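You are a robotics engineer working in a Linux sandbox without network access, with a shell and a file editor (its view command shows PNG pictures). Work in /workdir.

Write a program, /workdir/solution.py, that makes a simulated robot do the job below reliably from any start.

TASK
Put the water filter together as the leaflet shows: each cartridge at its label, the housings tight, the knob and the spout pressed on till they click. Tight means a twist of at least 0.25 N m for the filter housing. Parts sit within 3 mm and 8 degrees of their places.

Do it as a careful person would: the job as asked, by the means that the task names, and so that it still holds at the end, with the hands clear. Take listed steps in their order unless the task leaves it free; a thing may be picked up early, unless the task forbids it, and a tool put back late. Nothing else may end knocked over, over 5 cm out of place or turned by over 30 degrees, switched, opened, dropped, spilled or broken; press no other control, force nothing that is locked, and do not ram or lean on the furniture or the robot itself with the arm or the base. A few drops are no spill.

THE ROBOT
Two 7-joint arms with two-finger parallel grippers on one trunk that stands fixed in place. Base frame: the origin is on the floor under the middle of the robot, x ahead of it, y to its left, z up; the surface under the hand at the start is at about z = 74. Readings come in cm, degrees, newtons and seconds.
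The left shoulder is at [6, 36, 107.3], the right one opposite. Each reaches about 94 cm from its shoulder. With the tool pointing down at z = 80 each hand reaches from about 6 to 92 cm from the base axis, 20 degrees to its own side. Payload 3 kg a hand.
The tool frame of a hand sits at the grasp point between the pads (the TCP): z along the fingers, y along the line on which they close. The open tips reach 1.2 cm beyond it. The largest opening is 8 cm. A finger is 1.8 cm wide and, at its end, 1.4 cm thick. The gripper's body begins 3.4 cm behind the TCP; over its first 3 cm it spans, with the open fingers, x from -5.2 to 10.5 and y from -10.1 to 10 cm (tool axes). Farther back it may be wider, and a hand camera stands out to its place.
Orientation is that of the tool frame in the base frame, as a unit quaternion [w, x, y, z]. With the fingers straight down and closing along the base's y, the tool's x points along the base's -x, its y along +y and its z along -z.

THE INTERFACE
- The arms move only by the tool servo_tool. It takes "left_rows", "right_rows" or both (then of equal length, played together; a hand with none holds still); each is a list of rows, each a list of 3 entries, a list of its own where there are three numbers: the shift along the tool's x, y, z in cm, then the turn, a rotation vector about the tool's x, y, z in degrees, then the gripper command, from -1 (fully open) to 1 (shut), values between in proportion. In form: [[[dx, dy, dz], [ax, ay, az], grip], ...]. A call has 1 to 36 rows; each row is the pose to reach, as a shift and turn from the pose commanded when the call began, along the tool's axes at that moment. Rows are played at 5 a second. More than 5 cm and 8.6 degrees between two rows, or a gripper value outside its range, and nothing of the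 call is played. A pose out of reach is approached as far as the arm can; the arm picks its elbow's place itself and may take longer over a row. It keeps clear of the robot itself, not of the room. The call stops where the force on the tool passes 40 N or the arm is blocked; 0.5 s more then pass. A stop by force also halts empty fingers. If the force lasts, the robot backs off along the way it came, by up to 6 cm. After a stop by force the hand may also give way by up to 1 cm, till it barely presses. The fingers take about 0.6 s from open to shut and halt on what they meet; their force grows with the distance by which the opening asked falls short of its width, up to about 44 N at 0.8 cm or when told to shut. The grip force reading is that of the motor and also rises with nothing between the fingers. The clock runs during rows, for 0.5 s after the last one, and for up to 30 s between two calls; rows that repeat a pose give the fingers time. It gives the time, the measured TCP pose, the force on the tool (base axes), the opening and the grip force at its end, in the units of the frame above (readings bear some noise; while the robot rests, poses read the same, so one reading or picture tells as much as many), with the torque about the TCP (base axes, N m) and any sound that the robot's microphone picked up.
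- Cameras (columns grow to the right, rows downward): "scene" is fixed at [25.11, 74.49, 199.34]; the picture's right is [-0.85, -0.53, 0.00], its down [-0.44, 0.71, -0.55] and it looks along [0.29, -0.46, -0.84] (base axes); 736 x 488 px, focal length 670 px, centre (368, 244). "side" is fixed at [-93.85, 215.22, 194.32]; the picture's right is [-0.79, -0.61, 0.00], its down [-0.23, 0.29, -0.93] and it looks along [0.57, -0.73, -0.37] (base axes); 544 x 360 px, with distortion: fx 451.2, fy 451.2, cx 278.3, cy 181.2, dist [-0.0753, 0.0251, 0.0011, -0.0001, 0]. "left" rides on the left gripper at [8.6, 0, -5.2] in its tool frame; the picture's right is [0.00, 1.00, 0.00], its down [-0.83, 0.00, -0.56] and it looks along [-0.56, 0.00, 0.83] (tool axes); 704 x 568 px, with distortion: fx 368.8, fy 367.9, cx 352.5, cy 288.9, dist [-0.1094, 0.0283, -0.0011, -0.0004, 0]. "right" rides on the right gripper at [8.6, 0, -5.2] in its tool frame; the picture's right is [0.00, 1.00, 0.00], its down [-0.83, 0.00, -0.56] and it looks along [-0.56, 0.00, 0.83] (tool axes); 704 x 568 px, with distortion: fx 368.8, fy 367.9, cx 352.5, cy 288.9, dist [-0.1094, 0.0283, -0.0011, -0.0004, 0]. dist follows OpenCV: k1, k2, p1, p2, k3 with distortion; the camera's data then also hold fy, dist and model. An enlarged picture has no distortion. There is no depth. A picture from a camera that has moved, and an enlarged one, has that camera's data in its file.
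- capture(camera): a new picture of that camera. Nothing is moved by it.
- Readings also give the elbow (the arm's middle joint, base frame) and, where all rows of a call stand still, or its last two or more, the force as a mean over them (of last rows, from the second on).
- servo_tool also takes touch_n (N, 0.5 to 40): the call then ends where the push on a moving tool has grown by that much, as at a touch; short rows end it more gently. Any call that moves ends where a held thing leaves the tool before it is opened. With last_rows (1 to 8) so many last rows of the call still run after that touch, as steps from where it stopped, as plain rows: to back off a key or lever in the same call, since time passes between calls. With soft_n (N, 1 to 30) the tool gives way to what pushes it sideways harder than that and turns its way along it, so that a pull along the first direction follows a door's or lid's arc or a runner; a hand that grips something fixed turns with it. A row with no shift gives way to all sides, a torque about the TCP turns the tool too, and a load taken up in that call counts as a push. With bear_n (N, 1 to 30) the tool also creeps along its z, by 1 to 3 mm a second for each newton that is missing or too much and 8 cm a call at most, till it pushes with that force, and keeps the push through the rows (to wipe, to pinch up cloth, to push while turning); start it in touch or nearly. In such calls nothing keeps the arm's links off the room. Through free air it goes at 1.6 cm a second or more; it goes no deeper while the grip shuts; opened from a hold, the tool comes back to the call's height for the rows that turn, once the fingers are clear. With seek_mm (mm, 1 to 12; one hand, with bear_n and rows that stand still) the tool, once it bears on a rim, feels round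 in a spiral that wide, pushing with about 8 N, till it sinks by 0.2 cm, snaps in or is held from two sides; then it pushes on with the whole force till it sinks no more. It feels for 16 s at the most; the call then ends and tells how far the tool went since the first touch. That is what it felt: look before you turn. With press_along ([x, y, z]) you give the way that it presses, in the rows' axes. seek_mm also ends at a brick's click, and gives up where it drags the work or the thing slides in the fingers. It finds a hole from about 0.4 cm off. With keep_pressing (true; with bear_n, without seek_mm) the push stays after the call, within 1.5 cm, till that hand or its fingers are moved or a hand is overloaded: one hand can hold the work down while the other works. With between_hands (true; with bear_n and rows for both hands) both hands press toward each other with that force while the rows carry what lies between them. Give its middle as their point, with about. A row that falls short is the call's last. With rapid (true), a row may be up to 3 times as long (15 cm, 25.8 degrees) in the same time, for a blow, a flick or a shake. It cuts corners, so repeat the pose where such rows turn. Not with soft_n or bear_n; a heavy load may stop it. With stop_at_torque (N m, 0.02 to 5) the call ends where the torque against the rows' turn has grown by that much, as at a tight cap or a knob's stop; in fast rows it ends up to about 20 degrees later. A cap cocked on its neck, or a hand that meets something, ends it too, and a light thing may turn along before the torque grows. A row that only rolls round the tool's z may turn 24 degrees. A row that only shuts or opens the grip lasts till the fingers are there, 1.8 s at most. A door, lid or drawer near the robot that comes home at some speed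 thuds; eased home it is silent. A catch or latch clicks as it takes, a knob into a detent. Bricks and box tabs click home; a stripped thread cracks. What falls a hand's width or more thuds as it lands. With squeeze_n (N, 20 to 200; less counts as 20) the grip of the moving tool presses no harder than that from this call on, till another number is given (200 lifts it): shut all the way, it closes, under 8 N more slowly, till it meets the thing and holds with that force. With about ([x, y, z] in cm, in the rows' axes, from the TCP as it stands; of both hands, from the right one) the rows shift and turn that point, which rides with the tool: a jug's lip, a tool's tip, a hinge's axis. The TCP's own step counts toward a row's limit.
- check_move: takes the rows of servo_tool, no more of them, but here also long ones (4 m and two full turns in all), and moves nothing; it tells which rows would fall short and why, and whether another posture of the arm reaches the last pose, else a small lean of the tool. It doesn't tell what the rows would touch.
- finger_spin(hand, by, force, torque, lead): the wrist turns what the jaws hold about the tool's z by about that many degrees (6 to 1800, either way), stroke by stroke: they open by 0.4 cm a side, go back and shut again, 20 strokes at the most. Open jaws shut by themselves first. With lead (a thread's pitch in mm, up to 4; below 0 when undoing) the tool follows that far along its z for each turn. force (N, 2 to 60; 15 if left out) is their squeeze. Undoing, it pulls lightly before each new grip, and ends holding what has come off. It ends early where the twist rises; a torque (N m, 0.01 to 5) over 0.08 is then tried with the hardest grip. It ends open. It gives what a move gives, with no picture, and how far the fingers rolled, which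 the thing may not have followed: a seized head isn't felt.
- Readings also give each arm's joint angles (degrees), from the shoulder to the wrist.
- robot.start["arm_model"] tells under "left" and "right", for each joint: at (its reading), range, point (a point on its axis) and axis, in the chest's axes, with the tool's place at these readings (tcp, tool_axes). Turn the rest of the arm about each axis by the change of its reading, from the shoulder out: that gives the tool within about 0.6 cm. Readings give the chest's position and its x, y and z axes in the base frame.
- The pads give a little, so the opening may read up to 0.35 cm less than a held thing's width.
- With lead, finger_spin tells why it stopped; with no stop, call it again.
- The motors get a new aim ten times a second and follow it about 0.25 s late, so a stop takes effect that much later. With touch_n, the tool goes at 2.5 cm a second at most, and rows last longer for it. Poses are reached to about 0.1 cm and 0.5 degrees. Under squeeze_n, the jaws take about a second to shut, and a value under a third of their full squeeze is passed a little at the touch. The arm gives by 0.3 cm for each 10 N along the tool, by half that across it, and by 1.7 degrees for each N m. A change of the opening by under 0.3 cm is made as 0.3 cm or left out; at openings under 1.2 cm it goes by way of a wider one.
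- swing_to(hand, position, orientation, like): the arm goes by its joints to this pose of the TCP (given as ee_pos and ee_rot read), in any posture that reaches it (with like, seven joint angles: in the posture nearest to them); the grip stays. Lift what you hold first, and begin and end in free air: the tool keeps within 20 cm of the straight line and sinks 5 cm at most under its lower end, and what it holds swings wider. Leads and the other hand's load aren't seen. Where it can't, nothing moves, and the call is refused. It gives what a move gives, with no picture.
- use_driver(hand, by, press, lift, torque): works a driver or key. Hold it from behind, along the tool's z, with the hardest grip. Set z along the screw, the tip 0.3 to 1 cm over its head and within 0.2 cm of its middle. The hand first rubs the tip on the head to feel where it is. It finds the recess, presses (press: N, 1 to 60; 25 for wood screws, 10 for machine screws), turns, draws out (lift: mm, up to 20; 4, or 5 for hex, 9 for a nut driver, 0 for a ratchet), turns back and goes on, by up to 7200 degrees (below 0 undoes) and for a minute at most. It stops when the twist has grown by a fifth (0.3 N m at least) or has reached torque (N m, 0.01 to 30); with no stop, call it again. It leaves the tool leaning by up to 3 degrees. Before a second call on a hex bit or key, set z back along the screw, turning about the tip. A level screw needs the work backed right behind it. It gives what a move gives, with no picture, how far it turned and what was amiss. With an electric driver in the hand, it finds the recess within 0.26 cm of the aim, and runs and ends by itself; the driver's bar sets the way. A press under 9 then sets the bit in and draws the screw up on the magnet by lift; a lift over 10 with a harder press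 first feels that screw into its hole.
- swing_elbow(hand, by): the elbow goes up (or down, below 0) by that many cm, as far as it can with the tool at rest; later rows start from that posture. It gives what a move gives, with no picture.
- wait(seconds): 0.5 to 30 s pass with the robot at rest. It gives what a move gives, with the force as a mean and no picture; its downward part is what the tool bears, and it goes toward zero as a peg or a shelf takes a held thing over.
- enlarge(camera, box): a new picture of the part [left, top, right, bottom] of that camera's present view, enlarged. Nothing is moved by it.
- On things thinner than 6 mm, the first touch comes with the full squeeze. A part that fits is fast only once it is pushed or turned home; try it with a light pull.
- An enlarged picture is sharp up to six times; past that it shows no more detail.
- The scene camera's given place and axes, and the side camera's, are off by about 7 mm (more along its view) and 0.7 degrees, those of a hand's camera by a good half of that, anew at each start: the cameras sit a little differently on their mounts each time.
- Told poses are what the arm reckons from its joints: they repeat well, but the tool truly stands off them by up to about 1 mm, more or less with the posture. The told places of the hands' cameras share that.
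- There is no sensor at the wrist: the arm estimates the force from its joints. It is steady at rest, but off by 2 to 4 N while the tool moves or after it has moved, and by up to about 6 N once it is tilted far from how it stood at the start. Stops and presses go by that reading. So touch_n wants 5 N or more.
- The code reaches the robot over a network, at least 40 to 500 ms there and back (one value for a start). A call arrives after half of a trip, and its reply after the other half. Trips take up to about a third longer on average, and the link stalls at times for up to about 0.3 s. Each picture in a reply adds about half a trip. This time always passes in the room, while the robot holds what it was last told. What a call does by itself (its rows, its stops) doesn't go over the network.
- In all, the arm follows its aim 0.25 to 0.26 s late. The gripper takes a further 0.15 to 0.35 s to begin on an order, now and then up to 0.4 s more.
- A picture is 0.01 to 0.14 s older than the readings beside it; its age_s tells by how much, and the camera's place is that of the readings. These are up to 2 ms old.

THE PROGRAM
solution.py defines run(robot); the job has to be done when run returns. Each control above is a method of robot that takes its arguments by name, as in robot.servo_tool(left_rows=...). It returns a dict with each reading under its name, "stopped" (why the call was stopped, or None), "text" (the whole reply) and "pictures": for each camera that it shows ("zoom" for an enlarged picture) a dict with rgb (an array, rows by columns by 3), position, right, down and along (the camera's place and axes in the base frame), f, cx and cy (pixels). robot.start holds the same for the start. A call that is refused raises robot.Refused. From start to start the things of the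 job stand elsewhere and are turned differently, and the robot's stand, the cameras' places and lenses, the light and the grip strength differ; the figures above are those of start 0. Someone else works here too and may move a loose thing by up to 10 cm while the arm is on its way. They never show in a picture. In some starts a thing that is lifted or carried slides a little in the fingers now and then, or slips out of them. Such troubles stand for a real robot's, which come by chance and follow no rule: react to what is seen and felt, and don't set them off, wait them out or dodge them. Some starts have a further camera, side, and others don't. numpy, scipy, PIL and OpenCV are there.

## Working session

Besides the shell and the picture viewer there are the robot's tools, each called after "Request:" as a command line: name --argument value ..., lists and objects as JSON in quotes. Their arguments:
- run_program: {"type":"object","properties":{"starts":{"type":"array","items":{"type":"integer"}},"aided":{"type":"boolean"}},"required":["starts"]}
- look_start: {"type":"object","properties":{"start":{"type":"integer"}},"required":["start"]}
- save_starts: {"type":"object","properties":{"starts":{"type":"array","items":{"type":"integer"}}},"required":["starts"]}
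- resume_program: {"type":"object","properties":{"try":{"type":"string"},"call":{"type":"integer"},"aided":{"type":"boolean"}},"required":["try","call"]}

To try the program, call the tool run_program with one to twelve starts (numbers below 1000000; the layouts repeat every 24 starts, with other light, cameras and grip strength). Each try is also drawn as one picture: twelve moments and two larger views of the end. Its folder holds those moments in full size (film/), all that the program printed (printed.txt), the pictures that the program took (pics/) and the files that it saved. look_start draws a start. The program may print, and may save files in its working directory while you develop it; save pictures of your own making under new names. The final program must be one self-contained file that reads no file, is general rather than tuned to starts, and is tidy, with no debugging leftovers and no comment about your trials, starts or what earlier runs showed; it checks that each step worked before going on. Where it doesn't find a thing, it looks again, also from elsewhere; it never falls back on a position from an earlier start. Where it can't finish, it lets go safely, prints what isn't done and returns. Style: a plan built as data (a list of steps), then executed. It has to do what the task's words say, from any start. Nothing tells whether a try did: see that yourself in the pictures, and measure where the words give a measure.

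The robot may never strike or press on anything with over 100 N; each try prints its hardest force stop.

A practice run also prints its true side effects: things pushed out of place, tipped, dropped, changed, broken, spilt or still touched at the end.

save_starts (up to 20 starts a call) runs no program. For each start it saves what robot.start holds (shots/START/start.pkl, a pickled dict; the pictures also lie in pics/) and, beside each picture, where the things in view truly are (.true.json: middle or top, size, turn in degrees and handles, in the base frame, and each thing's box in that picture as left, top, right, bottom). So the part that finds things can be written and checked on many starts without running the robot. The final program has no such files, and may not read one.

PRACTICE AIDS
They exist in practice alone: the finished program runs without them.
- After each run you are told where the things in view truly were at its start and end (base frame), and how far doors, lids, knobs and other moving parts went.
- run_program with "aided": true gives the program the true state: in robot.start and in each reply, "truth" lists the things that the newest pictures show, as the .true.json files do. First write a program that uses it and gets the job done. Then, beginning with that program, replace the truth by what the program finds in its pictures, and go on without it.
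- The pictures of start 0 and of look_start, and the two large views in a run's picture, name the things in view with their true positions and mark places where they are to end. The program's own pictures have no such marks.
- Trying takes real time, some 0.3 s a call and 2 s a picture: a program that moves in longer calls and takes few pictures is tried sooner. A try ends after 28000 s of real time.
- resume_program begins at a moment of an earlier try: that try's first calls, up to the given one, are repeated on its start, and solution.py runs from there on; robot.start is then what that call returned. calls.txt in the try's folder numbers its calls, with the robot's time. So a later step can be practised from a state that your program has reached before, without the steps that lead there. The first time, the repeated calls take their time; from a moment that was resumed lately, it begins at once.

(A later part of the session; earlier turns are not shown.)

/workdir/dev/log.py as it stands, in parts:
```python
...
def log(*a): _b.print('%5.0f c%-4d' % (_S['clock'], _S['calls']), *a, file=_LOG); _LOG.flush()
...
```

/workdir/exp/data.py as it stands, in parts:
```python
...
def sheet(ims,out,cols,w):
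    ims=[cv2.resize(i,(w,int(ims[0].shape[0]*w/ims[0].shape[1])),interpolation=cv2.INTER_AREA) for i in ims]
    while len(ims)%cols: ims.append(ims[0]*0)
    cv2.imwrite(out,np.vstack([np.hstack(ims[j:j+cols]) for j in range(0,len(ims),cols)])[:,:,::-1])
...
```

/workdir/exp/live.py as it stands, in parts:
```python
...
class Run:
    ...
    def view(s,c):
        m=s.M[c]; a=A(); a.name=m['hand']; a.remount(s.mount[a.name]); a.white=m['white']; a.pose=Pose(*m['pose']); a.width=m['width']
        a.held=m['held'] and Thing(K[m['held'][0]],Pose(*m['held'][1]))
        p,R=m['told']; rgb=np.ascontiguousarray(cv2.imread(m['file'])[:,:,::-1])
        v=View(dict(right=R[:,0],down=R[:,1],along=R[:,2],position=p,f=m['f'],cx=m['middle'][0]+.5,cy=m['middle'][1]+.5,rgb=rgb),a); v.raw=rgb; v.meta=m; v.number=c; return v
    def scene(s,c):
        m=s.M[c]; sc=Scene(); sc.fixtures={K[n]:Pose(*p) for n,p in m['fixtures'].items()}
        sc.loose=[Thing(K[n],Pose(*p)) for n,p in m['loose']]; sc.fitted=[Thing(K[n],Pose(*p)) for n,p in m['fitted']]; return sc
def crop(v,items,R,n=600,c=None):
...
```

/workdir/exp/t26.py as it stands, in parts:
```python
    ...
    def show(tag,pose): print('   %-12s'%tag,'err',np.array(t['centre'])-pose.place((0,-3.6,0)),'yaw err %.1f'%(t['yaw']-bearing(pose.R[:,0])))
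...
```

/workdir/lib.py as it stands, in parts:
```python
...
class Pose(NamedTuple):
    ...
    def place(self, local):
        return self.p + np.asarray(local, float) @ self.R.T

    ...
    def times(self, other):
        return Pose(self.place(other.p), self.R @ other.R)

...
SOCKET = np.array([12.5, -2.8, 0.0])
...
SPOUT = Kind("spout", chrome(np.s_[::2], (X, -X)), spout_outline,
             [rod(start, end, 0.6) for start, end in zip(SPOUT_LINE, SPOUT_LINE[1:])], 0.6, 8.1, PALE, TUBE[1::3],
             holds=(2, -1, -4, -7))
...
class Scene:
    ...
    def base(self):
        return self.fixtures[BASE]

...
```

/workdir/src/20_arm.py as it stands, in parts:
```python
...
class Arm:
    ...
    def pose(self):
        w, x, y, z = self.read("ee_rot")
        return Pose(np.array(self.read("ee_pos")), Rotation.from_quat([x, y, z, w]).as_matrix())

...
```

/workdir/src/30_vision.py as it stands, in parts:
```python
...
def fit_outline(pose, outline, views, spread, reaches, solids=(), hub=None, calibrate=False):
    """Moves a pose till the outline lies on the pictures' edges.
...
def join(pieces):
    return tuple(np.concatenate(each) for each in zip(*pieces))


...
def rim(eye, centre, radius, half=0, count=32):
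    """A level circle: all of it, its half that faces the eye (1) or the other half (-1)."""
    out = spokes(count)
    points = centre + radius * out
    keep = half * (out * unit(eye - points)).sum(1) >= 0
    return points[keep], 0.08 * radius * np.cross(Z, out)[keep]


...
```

```bash
cd /workdir && for s in 79 80; do echo == $s; sed -n '/===== spout/,$p' runs/031_start$s/log.txt | sed -n '/see_held/,$p' | grep -v "confirm\|fit track \|^.*c[0-9]*       [a-z]* *[a-z]* \[" | sed 's/stopped in.*//; s/servo//' | cut -c1-200 | head -48 | cut -c1-170; done
```

```text
== 79
 1393 c720    see_held spout [720] share 0.54 moved [-0.03  0.03  0.01] [-0.08 -0.26 -0.  ] TRUE d [ 0.05  0.04 -0.02] tilt 0 yaw -91.0 est tilt 0.3 yaw -89.5
 1393 c720    fit track_base base [720] share 0.69 moved [ 0.05  0.07 -0.  ] [ 0.   -0.    0.23] at [68.   -0.92 77.5 ] TRUE d [-0.1  -0.08 -0.4 ] tilt 0 yaw -90.0 yaw -8
 1393 c720    fit track_base base [720] share 0.69 moved [ 0.1  -0.13 -0.  ] [ 0.   -0.   -0.55] at [67.97 -0.89 77.5 ] TRUE d [-0.07 -0.11 -0.4 ] tilt 0 yaw -90.0 yaw -8
 1399 c725        r {'touch_n': 6} [ 64.92 -13.4   93.05] F [0.8, 1.6, -1.7] w 1.15 gf 27.7 
 1403 c727        r {'touch_n': 6} [ 65.2  -13.36  93.3 ] F [1.4, 1.3, 0.0] w 1.15 gf 27.9 
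 1407 c729        r {'touch_n': 6} [ 65.14 -13.08  93.33] F [1.0, 1.3, 0.2] w 1.15 gf 28.0 
 1410 c731        r {'touch_n': 6} [ 64.73 -13.12  93.13] F [1.5, -0.6, 0.7] w 1.15 gf 27.9 
 1415 c733        r {'touch_n': 6} [ 64.54 -13.41  91.27] F [1.6, 1.0, 1.8] w 1.15 gf 28.2 
 1419 c734        r {'bear_n': 25, 'press_along': [0.17, 0.0, 0.99]} [ 64.87 -13.44  91.13] F [0.1, -2.3, 23.7] w 1.15 gf 28.4  heard: snap
 1435 c743    fit track_base base [740, 743] share 0.92 moved [-0.03  0.01  0.  ] [ 0.    0.   -0.01] at [67.97 -0.9  77.5 ] TRUE d [-0.07 -0.1  -0.4 ] tilt 0 yaw -90.0 y
 1441 c746       swing_to right [ -4. -47.   0. 158.   0.  69.  -4.] 
 1441 c746  END real 3979 cpu 189
== 80
 1448 c778    see_held spout [778] share 0.57 moved [-0.07 -0.11  0.  ] [ 0.96 -0.55 -0.  ] TRUE d [ 0.18  0.01 -0.  ] tilt 1 yaw -100.0 est tilt 1.3 yaw -98.3
 1448 c778    fit track_base base [778] share 0.62 moved [0.05 0.08 0.  ] [-0.    0.    0.36] at [64.79  4.84 77.5 ] TRUE d [ 0.01 -0.04 -0.4 ] tilt 0 yaw -99.0 yaw -98.9
 1448 c778    fit track_base base [778] share 0.62 moved [-0.04 -0.18 -0.  ] [-0.   -0.   -0.06] at [64.79  4.88 77.5 ] TRUE d [ 0.01 -0.08 -0.4 ] tilt 0 yaw -99.0 yaw -9
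 1452 c780        r {'touch_n': 6} [59.62 -6.94 93.15] F [-1.0, 0.7, 1.2] w 1.13 gf 35.1 
 1455 c782        r {'touch_n': 6} [60.07 -6.95 93.41] F [-1.3, 0.1, 1.6] w 1.13 gf 35.3 
 1459 c784        r {'touch_n': 6} [59.81 -6.64 93.24] F [-0.4, 1.0, 0.5] w 1.13 gf 34.8 
 1463 c786        r {'touch_n': 6} [59.54 -6.7  93.2 ] F [-0.1, 0.9, 0.7] w 1.13 gf 35.1 
 1467 c788        r {'touch_n': 6} [59.32 -6.88 93.4 ] F [0.2, 0.7, 0.2] w 1.13 gf 34.8 
 1470 c790        r {'touch_n': 6} [59.46 -7.22 93.41] F [-1.2, 1.1, 0.7] w 1.13 gf 35.3 
 1474 c792        r {'touch_n': 6} [59.84 -7.31 93.43] F [-0.1, 0.7, -0.3] w 1.13 gf 34.8 
 1478 c794        r {'touch_n': 6} [60.41 -6.93 93.41] F [0.1, 1.0, 1.6] w 1.13 gf 34.9 
 1482 c796        r {'touch_n': 6} [60.18 -6.53 93.42] F [-0.5, 1.0, 1.6] w 1.13 gf 34.8 
 1486 c798        r {'touch_n': 6} [59.93 -6.32 93.28] F [-1.0, 0.7, 0.6] w 1.13 gf 34.1 
 1489 c800        r {'touch_n': 6} [59.43 -6.21 93.41] F [0.6, 0.9, 1.5] w 1.13 gf 35.0 
 1493 c802        r {'touch_n': 6} [59.08 -6.52 93.43] F [-0.6, -0.3, -0.1] w 1.13 gf 35.1 
 1497 c804        r {'touch_n': 6} [58.88 -6.85 93.41] F [-0.5, 0.4, 2.3] w 1.13 gf 34.9 
 1501 c806        r {'touch_n': 6} [59.16 -7.48 93.43] F [-0.5, 0.8, 1.5] w 1.13 gf 35.0 
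 1504 c808        r {'touch_n': 6} [59.44 -7.55 93.4 ] F [-0.9, 0.6, 0.8] w 1.13 gf 35.0 
 1508 c810        r {'touch_n': 6} [59.91 -7.65 93.42] F [-1.2, 0.7, 0.6] w 1.13 gf 35.4 
 1512 c812        r {'touch_n': 6} [60.26 -7.33 93.41] F [0.1, 0.1, 2.6] w 1.13 gf 35.4 
 1512 c812  !!! spout clicked into the socket: the spout does not go in
 1513 c813       swing_to right [  29.   20.   -1.  112.   -1.   48. -142.] 
 1516 c815        r {} [ 63.12 -25.74  96.48] F [0.3, 0.4, 1.0] w 0.0 gf 27.7 
 1516 c815    travel failed: the right hand was stopped on its way: 
 1548 c840       swing_to left [ -4. -47.  -0. 158.  -0.  69.  -4.] 
 1550 c843       swing_to right [  2. -42.   0. 154.   0.  68.   2.] 
 1570 c861    fit track_base base [822, 825, 828] share 0.97 moved [-0.11 -0.02  0.  ] [ 0.   0.  -0.1] at [64.69  4.82 77.5 ] TRUE d [ 0.11 -0.02 -0.4 ] tilt 0 yaw -99.0
 1570 c861    standing_spout 0 [822, 825, 828] q 0.65 yaw 36.1 TRUE d [-10.92  12.26  -7.79] tilt 96 yaw -30.0
 1570 c861    standing_spout 3 [822, 825, 828] q 0.74 yaw -154.3 TRUE d [ -1.79 -22.84  -9.86] tilt 96 yaw -30.0
 1570 c861  parts (14 s cpu, total 233)
 1570 c861    move set_down left spout [ 56.42 -29.59  75.55] cost 16.9 pick[tw -179 lean 26] put[tw -90 lean 19] [45.    1.65 75.58] 5.9s
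 1600 c866       swing_to left [ 15. -40.   1. 160.  -0.  58.  16.] 
 1605 c868       swing_to left [ 58.  48.   0.  78. -12.  49.  66.] 
 1610 c872       swing_to left [ 51.  43.   1.  89.   2.  38. -10.] 
 1611 c874    standing_spout 0 [869, 874] q 0.13 yaw 84.0 TRUE d [-12.19   9.6   -7.8 ] tilt 96 yaw -30.0
 1611 c874    standing_spout 3 [869, 874] q 0.29 yaw 144.5 TRUE d [ -5.91 -22.43  -9.9 ] tilt 96 yaw -30.0
 1611 c874    track spout [ 56.51 -29.75  75.72] tilt 96 TRUE d [-0.11  3.65 -0.22] tilt 96 yaw -30.0 2.1s
 1611 c874    move stand t left spout [ 56.51 -29.75  75.72] cost 11.2 pick[tw -179 lean 56] put[tw -80 lean 40] [59.77 -5.7  89.01] 1.9s
 1622 c877       swing_to left [ 63.  60.  -3.  70. -75.  48. -64.] 
 1625 c879        l {'touch_n': 9} [ 52.63 -29.81  78.15] F [1.4, 0.7, 1.5] w 2.65 gf 0.1 
 1627 c880        l {'touch_n': 7} [ 52.63 -29.7   76.63] F [2.6, 1.2, 0.3] w 2.65 gf 0.1 
 1629 c882        l {'squeeze_n': 40} [ 52.73 -29.74  76.53] F [1.5, 0.5, -0.1] w 1.06 gf 35.1 
 1630 c883       wait l {'seconds': 0.5} [ 52.73 -29.74  76.53] F [1.5, 0.6, 0.2] w 1.06 gf 35.0 
 1633 c885       check_move 7 [ 63.  62.  -3.  70. -76.  46. -63.] left hand would fall short: row 1, 2, 3, 4, 5, 6, 7 (row 1: the arm would meet the other arm; short by 
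 1633 c885    travel failed: the left hand has no free way to [60. -6. 93.]
 1633 c885  !!! spout clicked into the socket: the left hand has no free way to [60. -6. 93.]
 1636 c888        l {'touch_n': 6} [ 52.74 -29.75  78.41] F [1.2, 1.5, 2.5] w 0.0 gf 24.0 
 1640 c891       check_move 9 [ 63.  57.  -3.  72. -75.  47. -65.] left hand would fall short: row 1, 2, 3, 4, 5, 6, 7, 8, 9 (row 1: the arm would meet the other arm; sho
```

```bash
cd /workdir/exp && cat > t38.py <<'EOF'
from live import *
ims=[]
for s,c in ((80,778),(79,720),(83,892),(72,1065)):
    R=Run(f'031_start{s}'); v=R.view(c); sc=R.scene(c+0); nxt=sorted(k for k in R.M if k>c)[0]
    held=v.arm.pose.times(v.arm.held.pose); sk=sc.base.place(SOCKET+2.2*Z)
    class S: outline=staticmethod(lambda eye: join([rim(eye,SOCKET+2.2*Z,1.08),rim(eye,SOCKET+2.2*Z,.66),rim(eye,SOCKET+1.4*Z,1.78)]))
    ims.append(crop(v,[(S,sc.base),(SPOUT,held)],3.2,500,sk)); ims.append(crop(v,[],3.2,500,sk))
v=Run('031_start83').view(892); ims.append(v.raw[:,:568]); v=Run('031_start80').view(778); ims.append(v.raw[:,:568])
sheet([cv2.resize(i,(500,500)) for i in ims[:8]],'../v/a.png',4,500)
EOF
python t38.py
```

```text
(no output)
```

View /workdir/v/a.png

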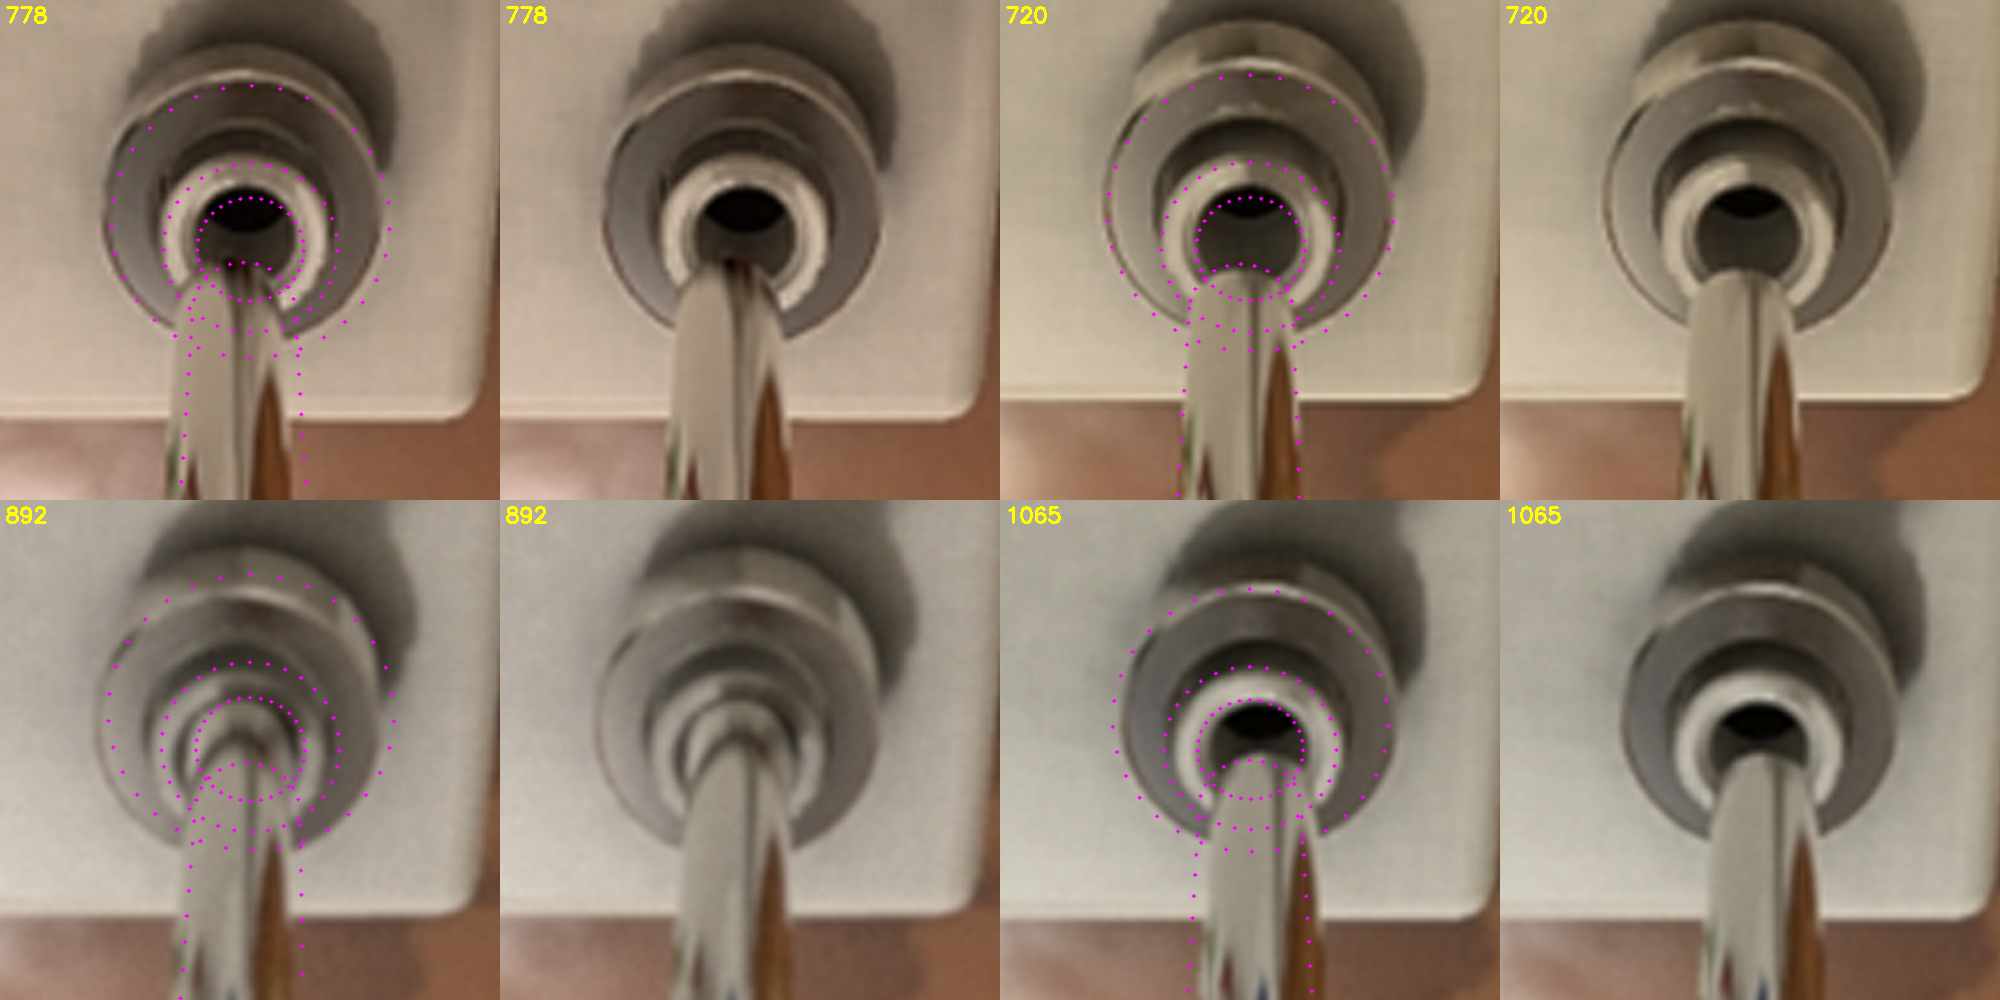

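```bash
cd /workdir/exp && cat > t38.py <<'EOF'
from live import *
ims=[]
for r,c in (('030_start59',176),('030_start59',169),('030_start59',191)):
    R=Run(r); v=R.view(c); nxt=sorted(k for k in R.M if k>c)[0]; sc=R.scene(c)
    p=v.arm.pose.times(v.arm.held.pose) if v.arm.held else next(p for p in sc.loose if p.shape is SPOUT).pose
    p=fit_outline(p,SPOUT.outline,[v],(.3,.3,.1,1,1,1),(.4,.3,.2,.1))[0]
    ims.append(crop(v,[(SPOUT,p)],2,500,p.place((0,0,-7.6)))); ims.append(crop(v,[],2,500,p.place((0,0,-7.6))))
sheet(ims,'../v/a.png',6,330)
EOF
python t38.py
```

```text
(no output)
```

View /workdir/v/a.png

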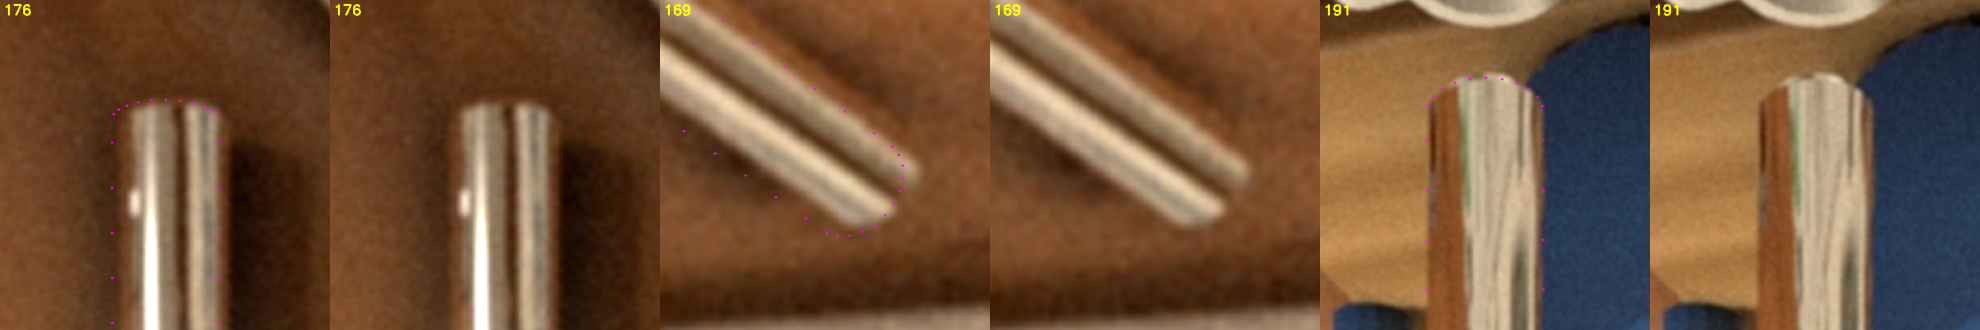

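```bash
cd /workdir && cat > dev/show.sh <<'EOF'
#!/bin/bash
# show.sh run from to : compact log between calls
awk -v a=$2 -v b=$3 '{c=substr($2,2)+0; if(c>=a && c<=b) print}' runs/$1/log.txt | grep -v "swing_\|^ *[0-9]* c[0-9]* *       [a-z]* *[a-z]* \[\|wait\|fit track \|fit track_base\|check_seat\|finge" | sed 's/stopped in.*changed by.*/TOUCH/; s/servo//; s/  */ /g' | cut -c1-${4:-190}
EOF
chmod +x dev/show.sh; dev/show.sh 031_start72 475 760 | grep -v "^ [0-9]* c[0-9]* \(housing\|knob\|spout\|collar\|seal\) \[" | head -42; dev/show.sh 031_start72 810 995 | head -30
```

```text
 1032 c481 move roll right housing [ 71.54 -52.59 76.85] cost 14.1 pick[tw -75 lean 50] put[tw -75 lean 50] [ 72.59 -49. 81.57] 4.0s
 1052 c491 track housing [ 71.5 -52.51 76.85] tilt 90 TRUE d [0. 0.11 0.05] tilt 89 yaw 101.0 0.4s
 1052 c491 move roll right housing [ 71.5 -52.51 76.85] cost 14.0 pick[tw -75 lean 34] put[tw -75 lean 34] [ 72.29 -49.35 81.48] 3.8s
 1061 c494 fit confirm housing [494] share 0.47 moved [-0.03 0.09 0. ] [0. 0. 0.9] at [ 71.46 -52.42 76.85] TRUE d [0.04 0.02 0.05] tilt 89 yaw 101.0 
 1066 c496 r {'touch_n': 5} [ 70.78 -53.59 81.35] F [-0.9, -0.4, 3.0] w 0.0 gf 31.6 TOUCH
 1071 c497 r {'bear_n': 6, 'press_along': [0.41, 0.41, 0.82]} [ 72.47 -49.21 81.05] F [-2.8, -0.2, 5.6] w 0.0 gf 31.5 
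 1074 c498 move roll right housing [ 72.29 -50.25 76.85] cost 7.3 pick[tw -75 lean 34] put[tw -75 lean 34] [ 73.03 -47.07 81.48] 4.2s
 1088 c505 track housing [ 72.74 -49.29 76.85] tilt 90 TRUE d [-0.04 0.09 0.05] tilt 89 yaw -111.0 0.4s
 1088 c505 move set_down right housing [ 72.74 -49.29 76.85] cost 20.0 pick[tw -22 lean 17] put[tw 90 lean 9] [48. -4.46 77.69] 1.0s
 1098 c511 fit confirm housing [511] share 0.71 moved [-0.02 -0.01 0. ] [0. 0. 0.03] at [ 72.72 -49.3 76.85] TRUE d [-0.02 0.1 0.05] tilt 89 yaw -111.0 
 1102 c512 r {'touch_n': 9} [ 68.8 -47.19 79.04] F [-0.9, -0.4, 1.9] w 7.21 gf 0.1 
 1104 c513 r {'touch_n': 7} [ 68.69 -47.25 78.19] F [-1.2, 2.5, -1.2] w 7.21 gf 0.1 TOUCH
 1163 c555 standing_spout 0 [520, 523, 526] q 1.54 yaw -90.3 TRUE d [ 0.08 -0.01 -0.05] tilt 1 yaw -89.0
 1163 c555 parts (8 s cpu, total 158)
 1163 c555 move set_down right housing [ 72.75 -49.38 76.85] cost 21.1 pick[tw -16 lean 29] put[tw -45 lean 70] [48.53 -0.53 81.39] 1.1s
 1188 c562 track housing [ 72.71 -49.3 76.85] tilt 90 TRUE d [-0.01 0.1 0.05] tilt 89 yaw -111.0 0.4s
 1188 c562 move set_down right housing [ 72.71 -49.3 76.85] cost 23.0 pick[tw 157 lean 17] put[tw 90 lean 9] [48. 4.46 77.69] 1.1s
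 1204 c568 fit confirm housing [568] share 0.66 moved [ 0.01 0.01 -0. ] [-0. -0. -0.2] at [ 72.73 -49.29 76.85] TRUE d [-0.03 0.09 0.05] tilt 89 yaw -111.0 
 1208 c569 r {'touch_n': 9} [ 68.81 -47.12 79.03] F [-0.7, -2.2, -1.6] w 7.21 gf 0.0 
 1210 c570 r {'touch_n': 7} [ 68.72 -47.32 77.99] F [-0.6, 0.2, 2.4] w 7.21 gf 0.1 TOUCH
 1272 c613 standing_spout 0 [578, 581, 584] q 1.55 yaw -89.7 TRUE d [ 0.1 -0. -0.03] tilt 1 yaw -89.0
 1272 c613 parts (8 s cpu, total 177)
 1272 c613 move set_down right housing [ 72.74 -49.39 76.85] cost 20.8 pick[tw -16 lean 29] put[tw -45 lean 70] [48.53 -0.53 81.39] 1.1s
 1297 c620 track housing [ 72.72 -49.3 76.85] tilt 90 TRUE d [-0.02 0.1 0.05] tilt 89 yaw -111.0 0.5s
 1297 c620 move set_down right housing [ 72.72 -49.3 76.85] cost 28.0 pick[tw -22 lean 17] put[tw 90 lean 9] [48. -4.46 77.69] 0.9s
 1303 c623 fit confirm housing [623] share 0.71 moved [-0.02 0.03 0. ] [0. 0. 0.05] at [ 72.69 -49.28 76.85] TRUE d [0.01 0.08 0.05] tilt 89 yaw -111.0 
 1306 c624 r {'touch_n': 9} [ 68.79 -47.2 79.01] F [-0.7, 0.9, 1.6] w 7.21 gf 0.1 
 1308 c625 r {'touch_n': 7} [ 68.72 -47.26 78.43] F [-1.0, -0.2, 0.7] w 7.21 gf 0.1 TOUCH
 1367 c667 standing_spout 0 [632, 635, 638] q 1.54 yaw -89.8 TRUE d [ 0.08 0.01 -0.04] tilt 1 yaw -89.0
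 1367 c667 parts (9 s cpu, total 196)
 1367 c667 move set_down right housing [ 72.73 -49.4 76.85] cost 23.3 pick[tw -16 lean 29] put[tw -45 lean 70] [48.53 -0.53 81.39] 1.0s
 1395 c676 track housing [ 72.71 -49.31 76.85] tilt 90 TRUE d [-0.01 0.11 0.05] tilt 89 yaw -111.0 0.3s
 1395 c676 move set_down right housing [ 72.71 -49.31 76.85] cost 30.9 pick[tw 157 lean 17] put[tw 90 lean 9] [48. 4.46 77.69] 1.1s
 1409 c681 fit confirm housing [681] share 0.65 moved [ 0.01 0.02 -0. ] [ 0. 0. -0.07] at [ 72.72 -49.29 76.85] TRUE d [-0.02 0.09 0.05] tilt 89 yaw -111.0 
 1413 c682 r {'touch_n': 9} [ 68.81 -47.12 79.03] F [0.1, -0.9, 1.7] w 7.21 gf 0.1 
 1415 c683 r {'touch_n': 7} [ 68.76 -47.31 77.99] F [-1.4, 0.1, 0.9] w 7.21 gf 0.2 TOUCH
 1478 c726 standing_spout 0 [691, 694, 697] q 1.53 yaw -90.4 TRUE d [ 0.06 0.02 -0.05] tilt 1 yaw -89.0
 1478 c726 parts (9 s cpu, total 216)
 1478 c726 move set_down right housing [ 72.73 -49.41 76.85] cost 23.5 pick[tw -16 lean 29] put[tw -45 lean 70] [48.53 -0.53 81.39] 0.7s
 1504 c733 track housing [ 72.72 -49.31 76.85] tilt 90 TRUE d [-0.02 0.11 0.05] tilt 89 yaw -111.0 0.9s
 1504 c733 move set_down right housing [ 72.72 -49.31 76.85] cost 36.0 pick[tw -22 lean 17] put[tw 90 lean 9] [48. -4.46 77.69] 0.9s
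 1509 c736 fit confirm housing [736] share 0.71 moved [-0.02 0.01 0. ] [ 0. 0. -0.04] at [ 72.7 -49.3 76.85] TRUE d [-0. 0.1 0.05] tilt 89 yaw -111.0 
 1730 c816 ===== knob clicked on its stem real 4291 cpu 228
 1730 c816 move fit m right knob [ 59.63 -27.8 76.3 ] cost 3.6 pick[tw -67 lean 10] put[tw 77 lean 10] [72.48 -7.55 79.8 ] 0.8s
 1747 c825 !!! knob clicked on its stem: the knob is not where it was
 1810 c869 standing_spout 0 [834, 837, 840] q 1.52 yaw -90.0 TRUE d [ 0.1 -0. -0.04] tilt 1 yaw -89.0
 1810 c869 parts (7 s cpu, total 245)
 1810 c869 move fit m right knob [ 59.62 -27.8 76.3 ] cost 3.6 pick[tw -67 lean 10] put[tw 77 lean 10] [72.49 -7.6 79.8 ] 0.9s
 1835 c876 !!! knob clicked on its stem: the knob is not where it was
 1898 c920 standing_spout 0 [883, 886, 889] q 1.53 yaw -90.2 TRUE d [ 0.07 0.03 -0.05] tilt 1 yaw -89.0
 1898 c920 parts (5 s cpu, total 258)
 1898 c920 move fit m right knob [ 59.63 -27.81 76.3 ] cost 3.6 pick[tw -67 lean 10] put[tw 77 lean 10] [72.48 -7.6 79.8 ] 0.6s
 1918 c926 !!! knob clicked on its stem: the knob is not where it was
 1981 c970 standing_spout 0 [935, 938, 941] q 1.53 yaw -89.7 TRUE d [ 0.1 -0.01 -0.04] tilt 1 yaw -89.0
 1981 c970 parts (7 s cpu, total 274)
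 1981 c970 move fit m right knob [ 59.64 -27.79 76.3 ] cost 3.6 pick[tw -67 lean 10] put[tw 77 lean 10] [72.48 -7.57 79.79] 0.7s
 2003 c976 track knob [ 59.57 -27.76 76.3 ] tilt 0 TRUE d [0.03 0.06 0. ] tilt 0 yaw 2.0 0.4s
 2003 c976 move fit m right knob [ 59.57 -27.76 76.3 ] cost 3.6 pick[tw -67 lean 9] put[tw 77 lean 10] [72.48 -7.57 79.79] 0.9s
 2013 c979 fit confirm knob [979] share 0.84 moved [0.04 0.07 0. ] [-0. -0. -0.] at [ 59.62 -27.69 76.3 ] TRUE d [-0.02 -0.01 -0. ] tilt 0 yaw 2.0 
 2016 c980 r {'touch_n': 9} [ 59.61 -27.72 78.69] F [-0.5, 0.9, 0.1] w 4.18 gf 0.0 
 2018 c981 r {'touch_n': 7} [ 59.58 -27.7 77.26] F [0.5, -0.6, 2.6] w 4.18 gf 0.1 
 2024 c985 r {'squeeze_n': 40} [ 59.68 -27.77 77.25] F [-0.7, 0.7, 0.2] w 2.72 gf 40.9 
 2039 c994 see_held knob [994] share 0.75 moved [ 0.2 -0.02 -0.08] [ 0. -2.6 -0. ] TRUE d [ 0.06 0.31 -0.04] tilt 0 yaw 147.0 est tilt 2.6 yaw 144.7
```

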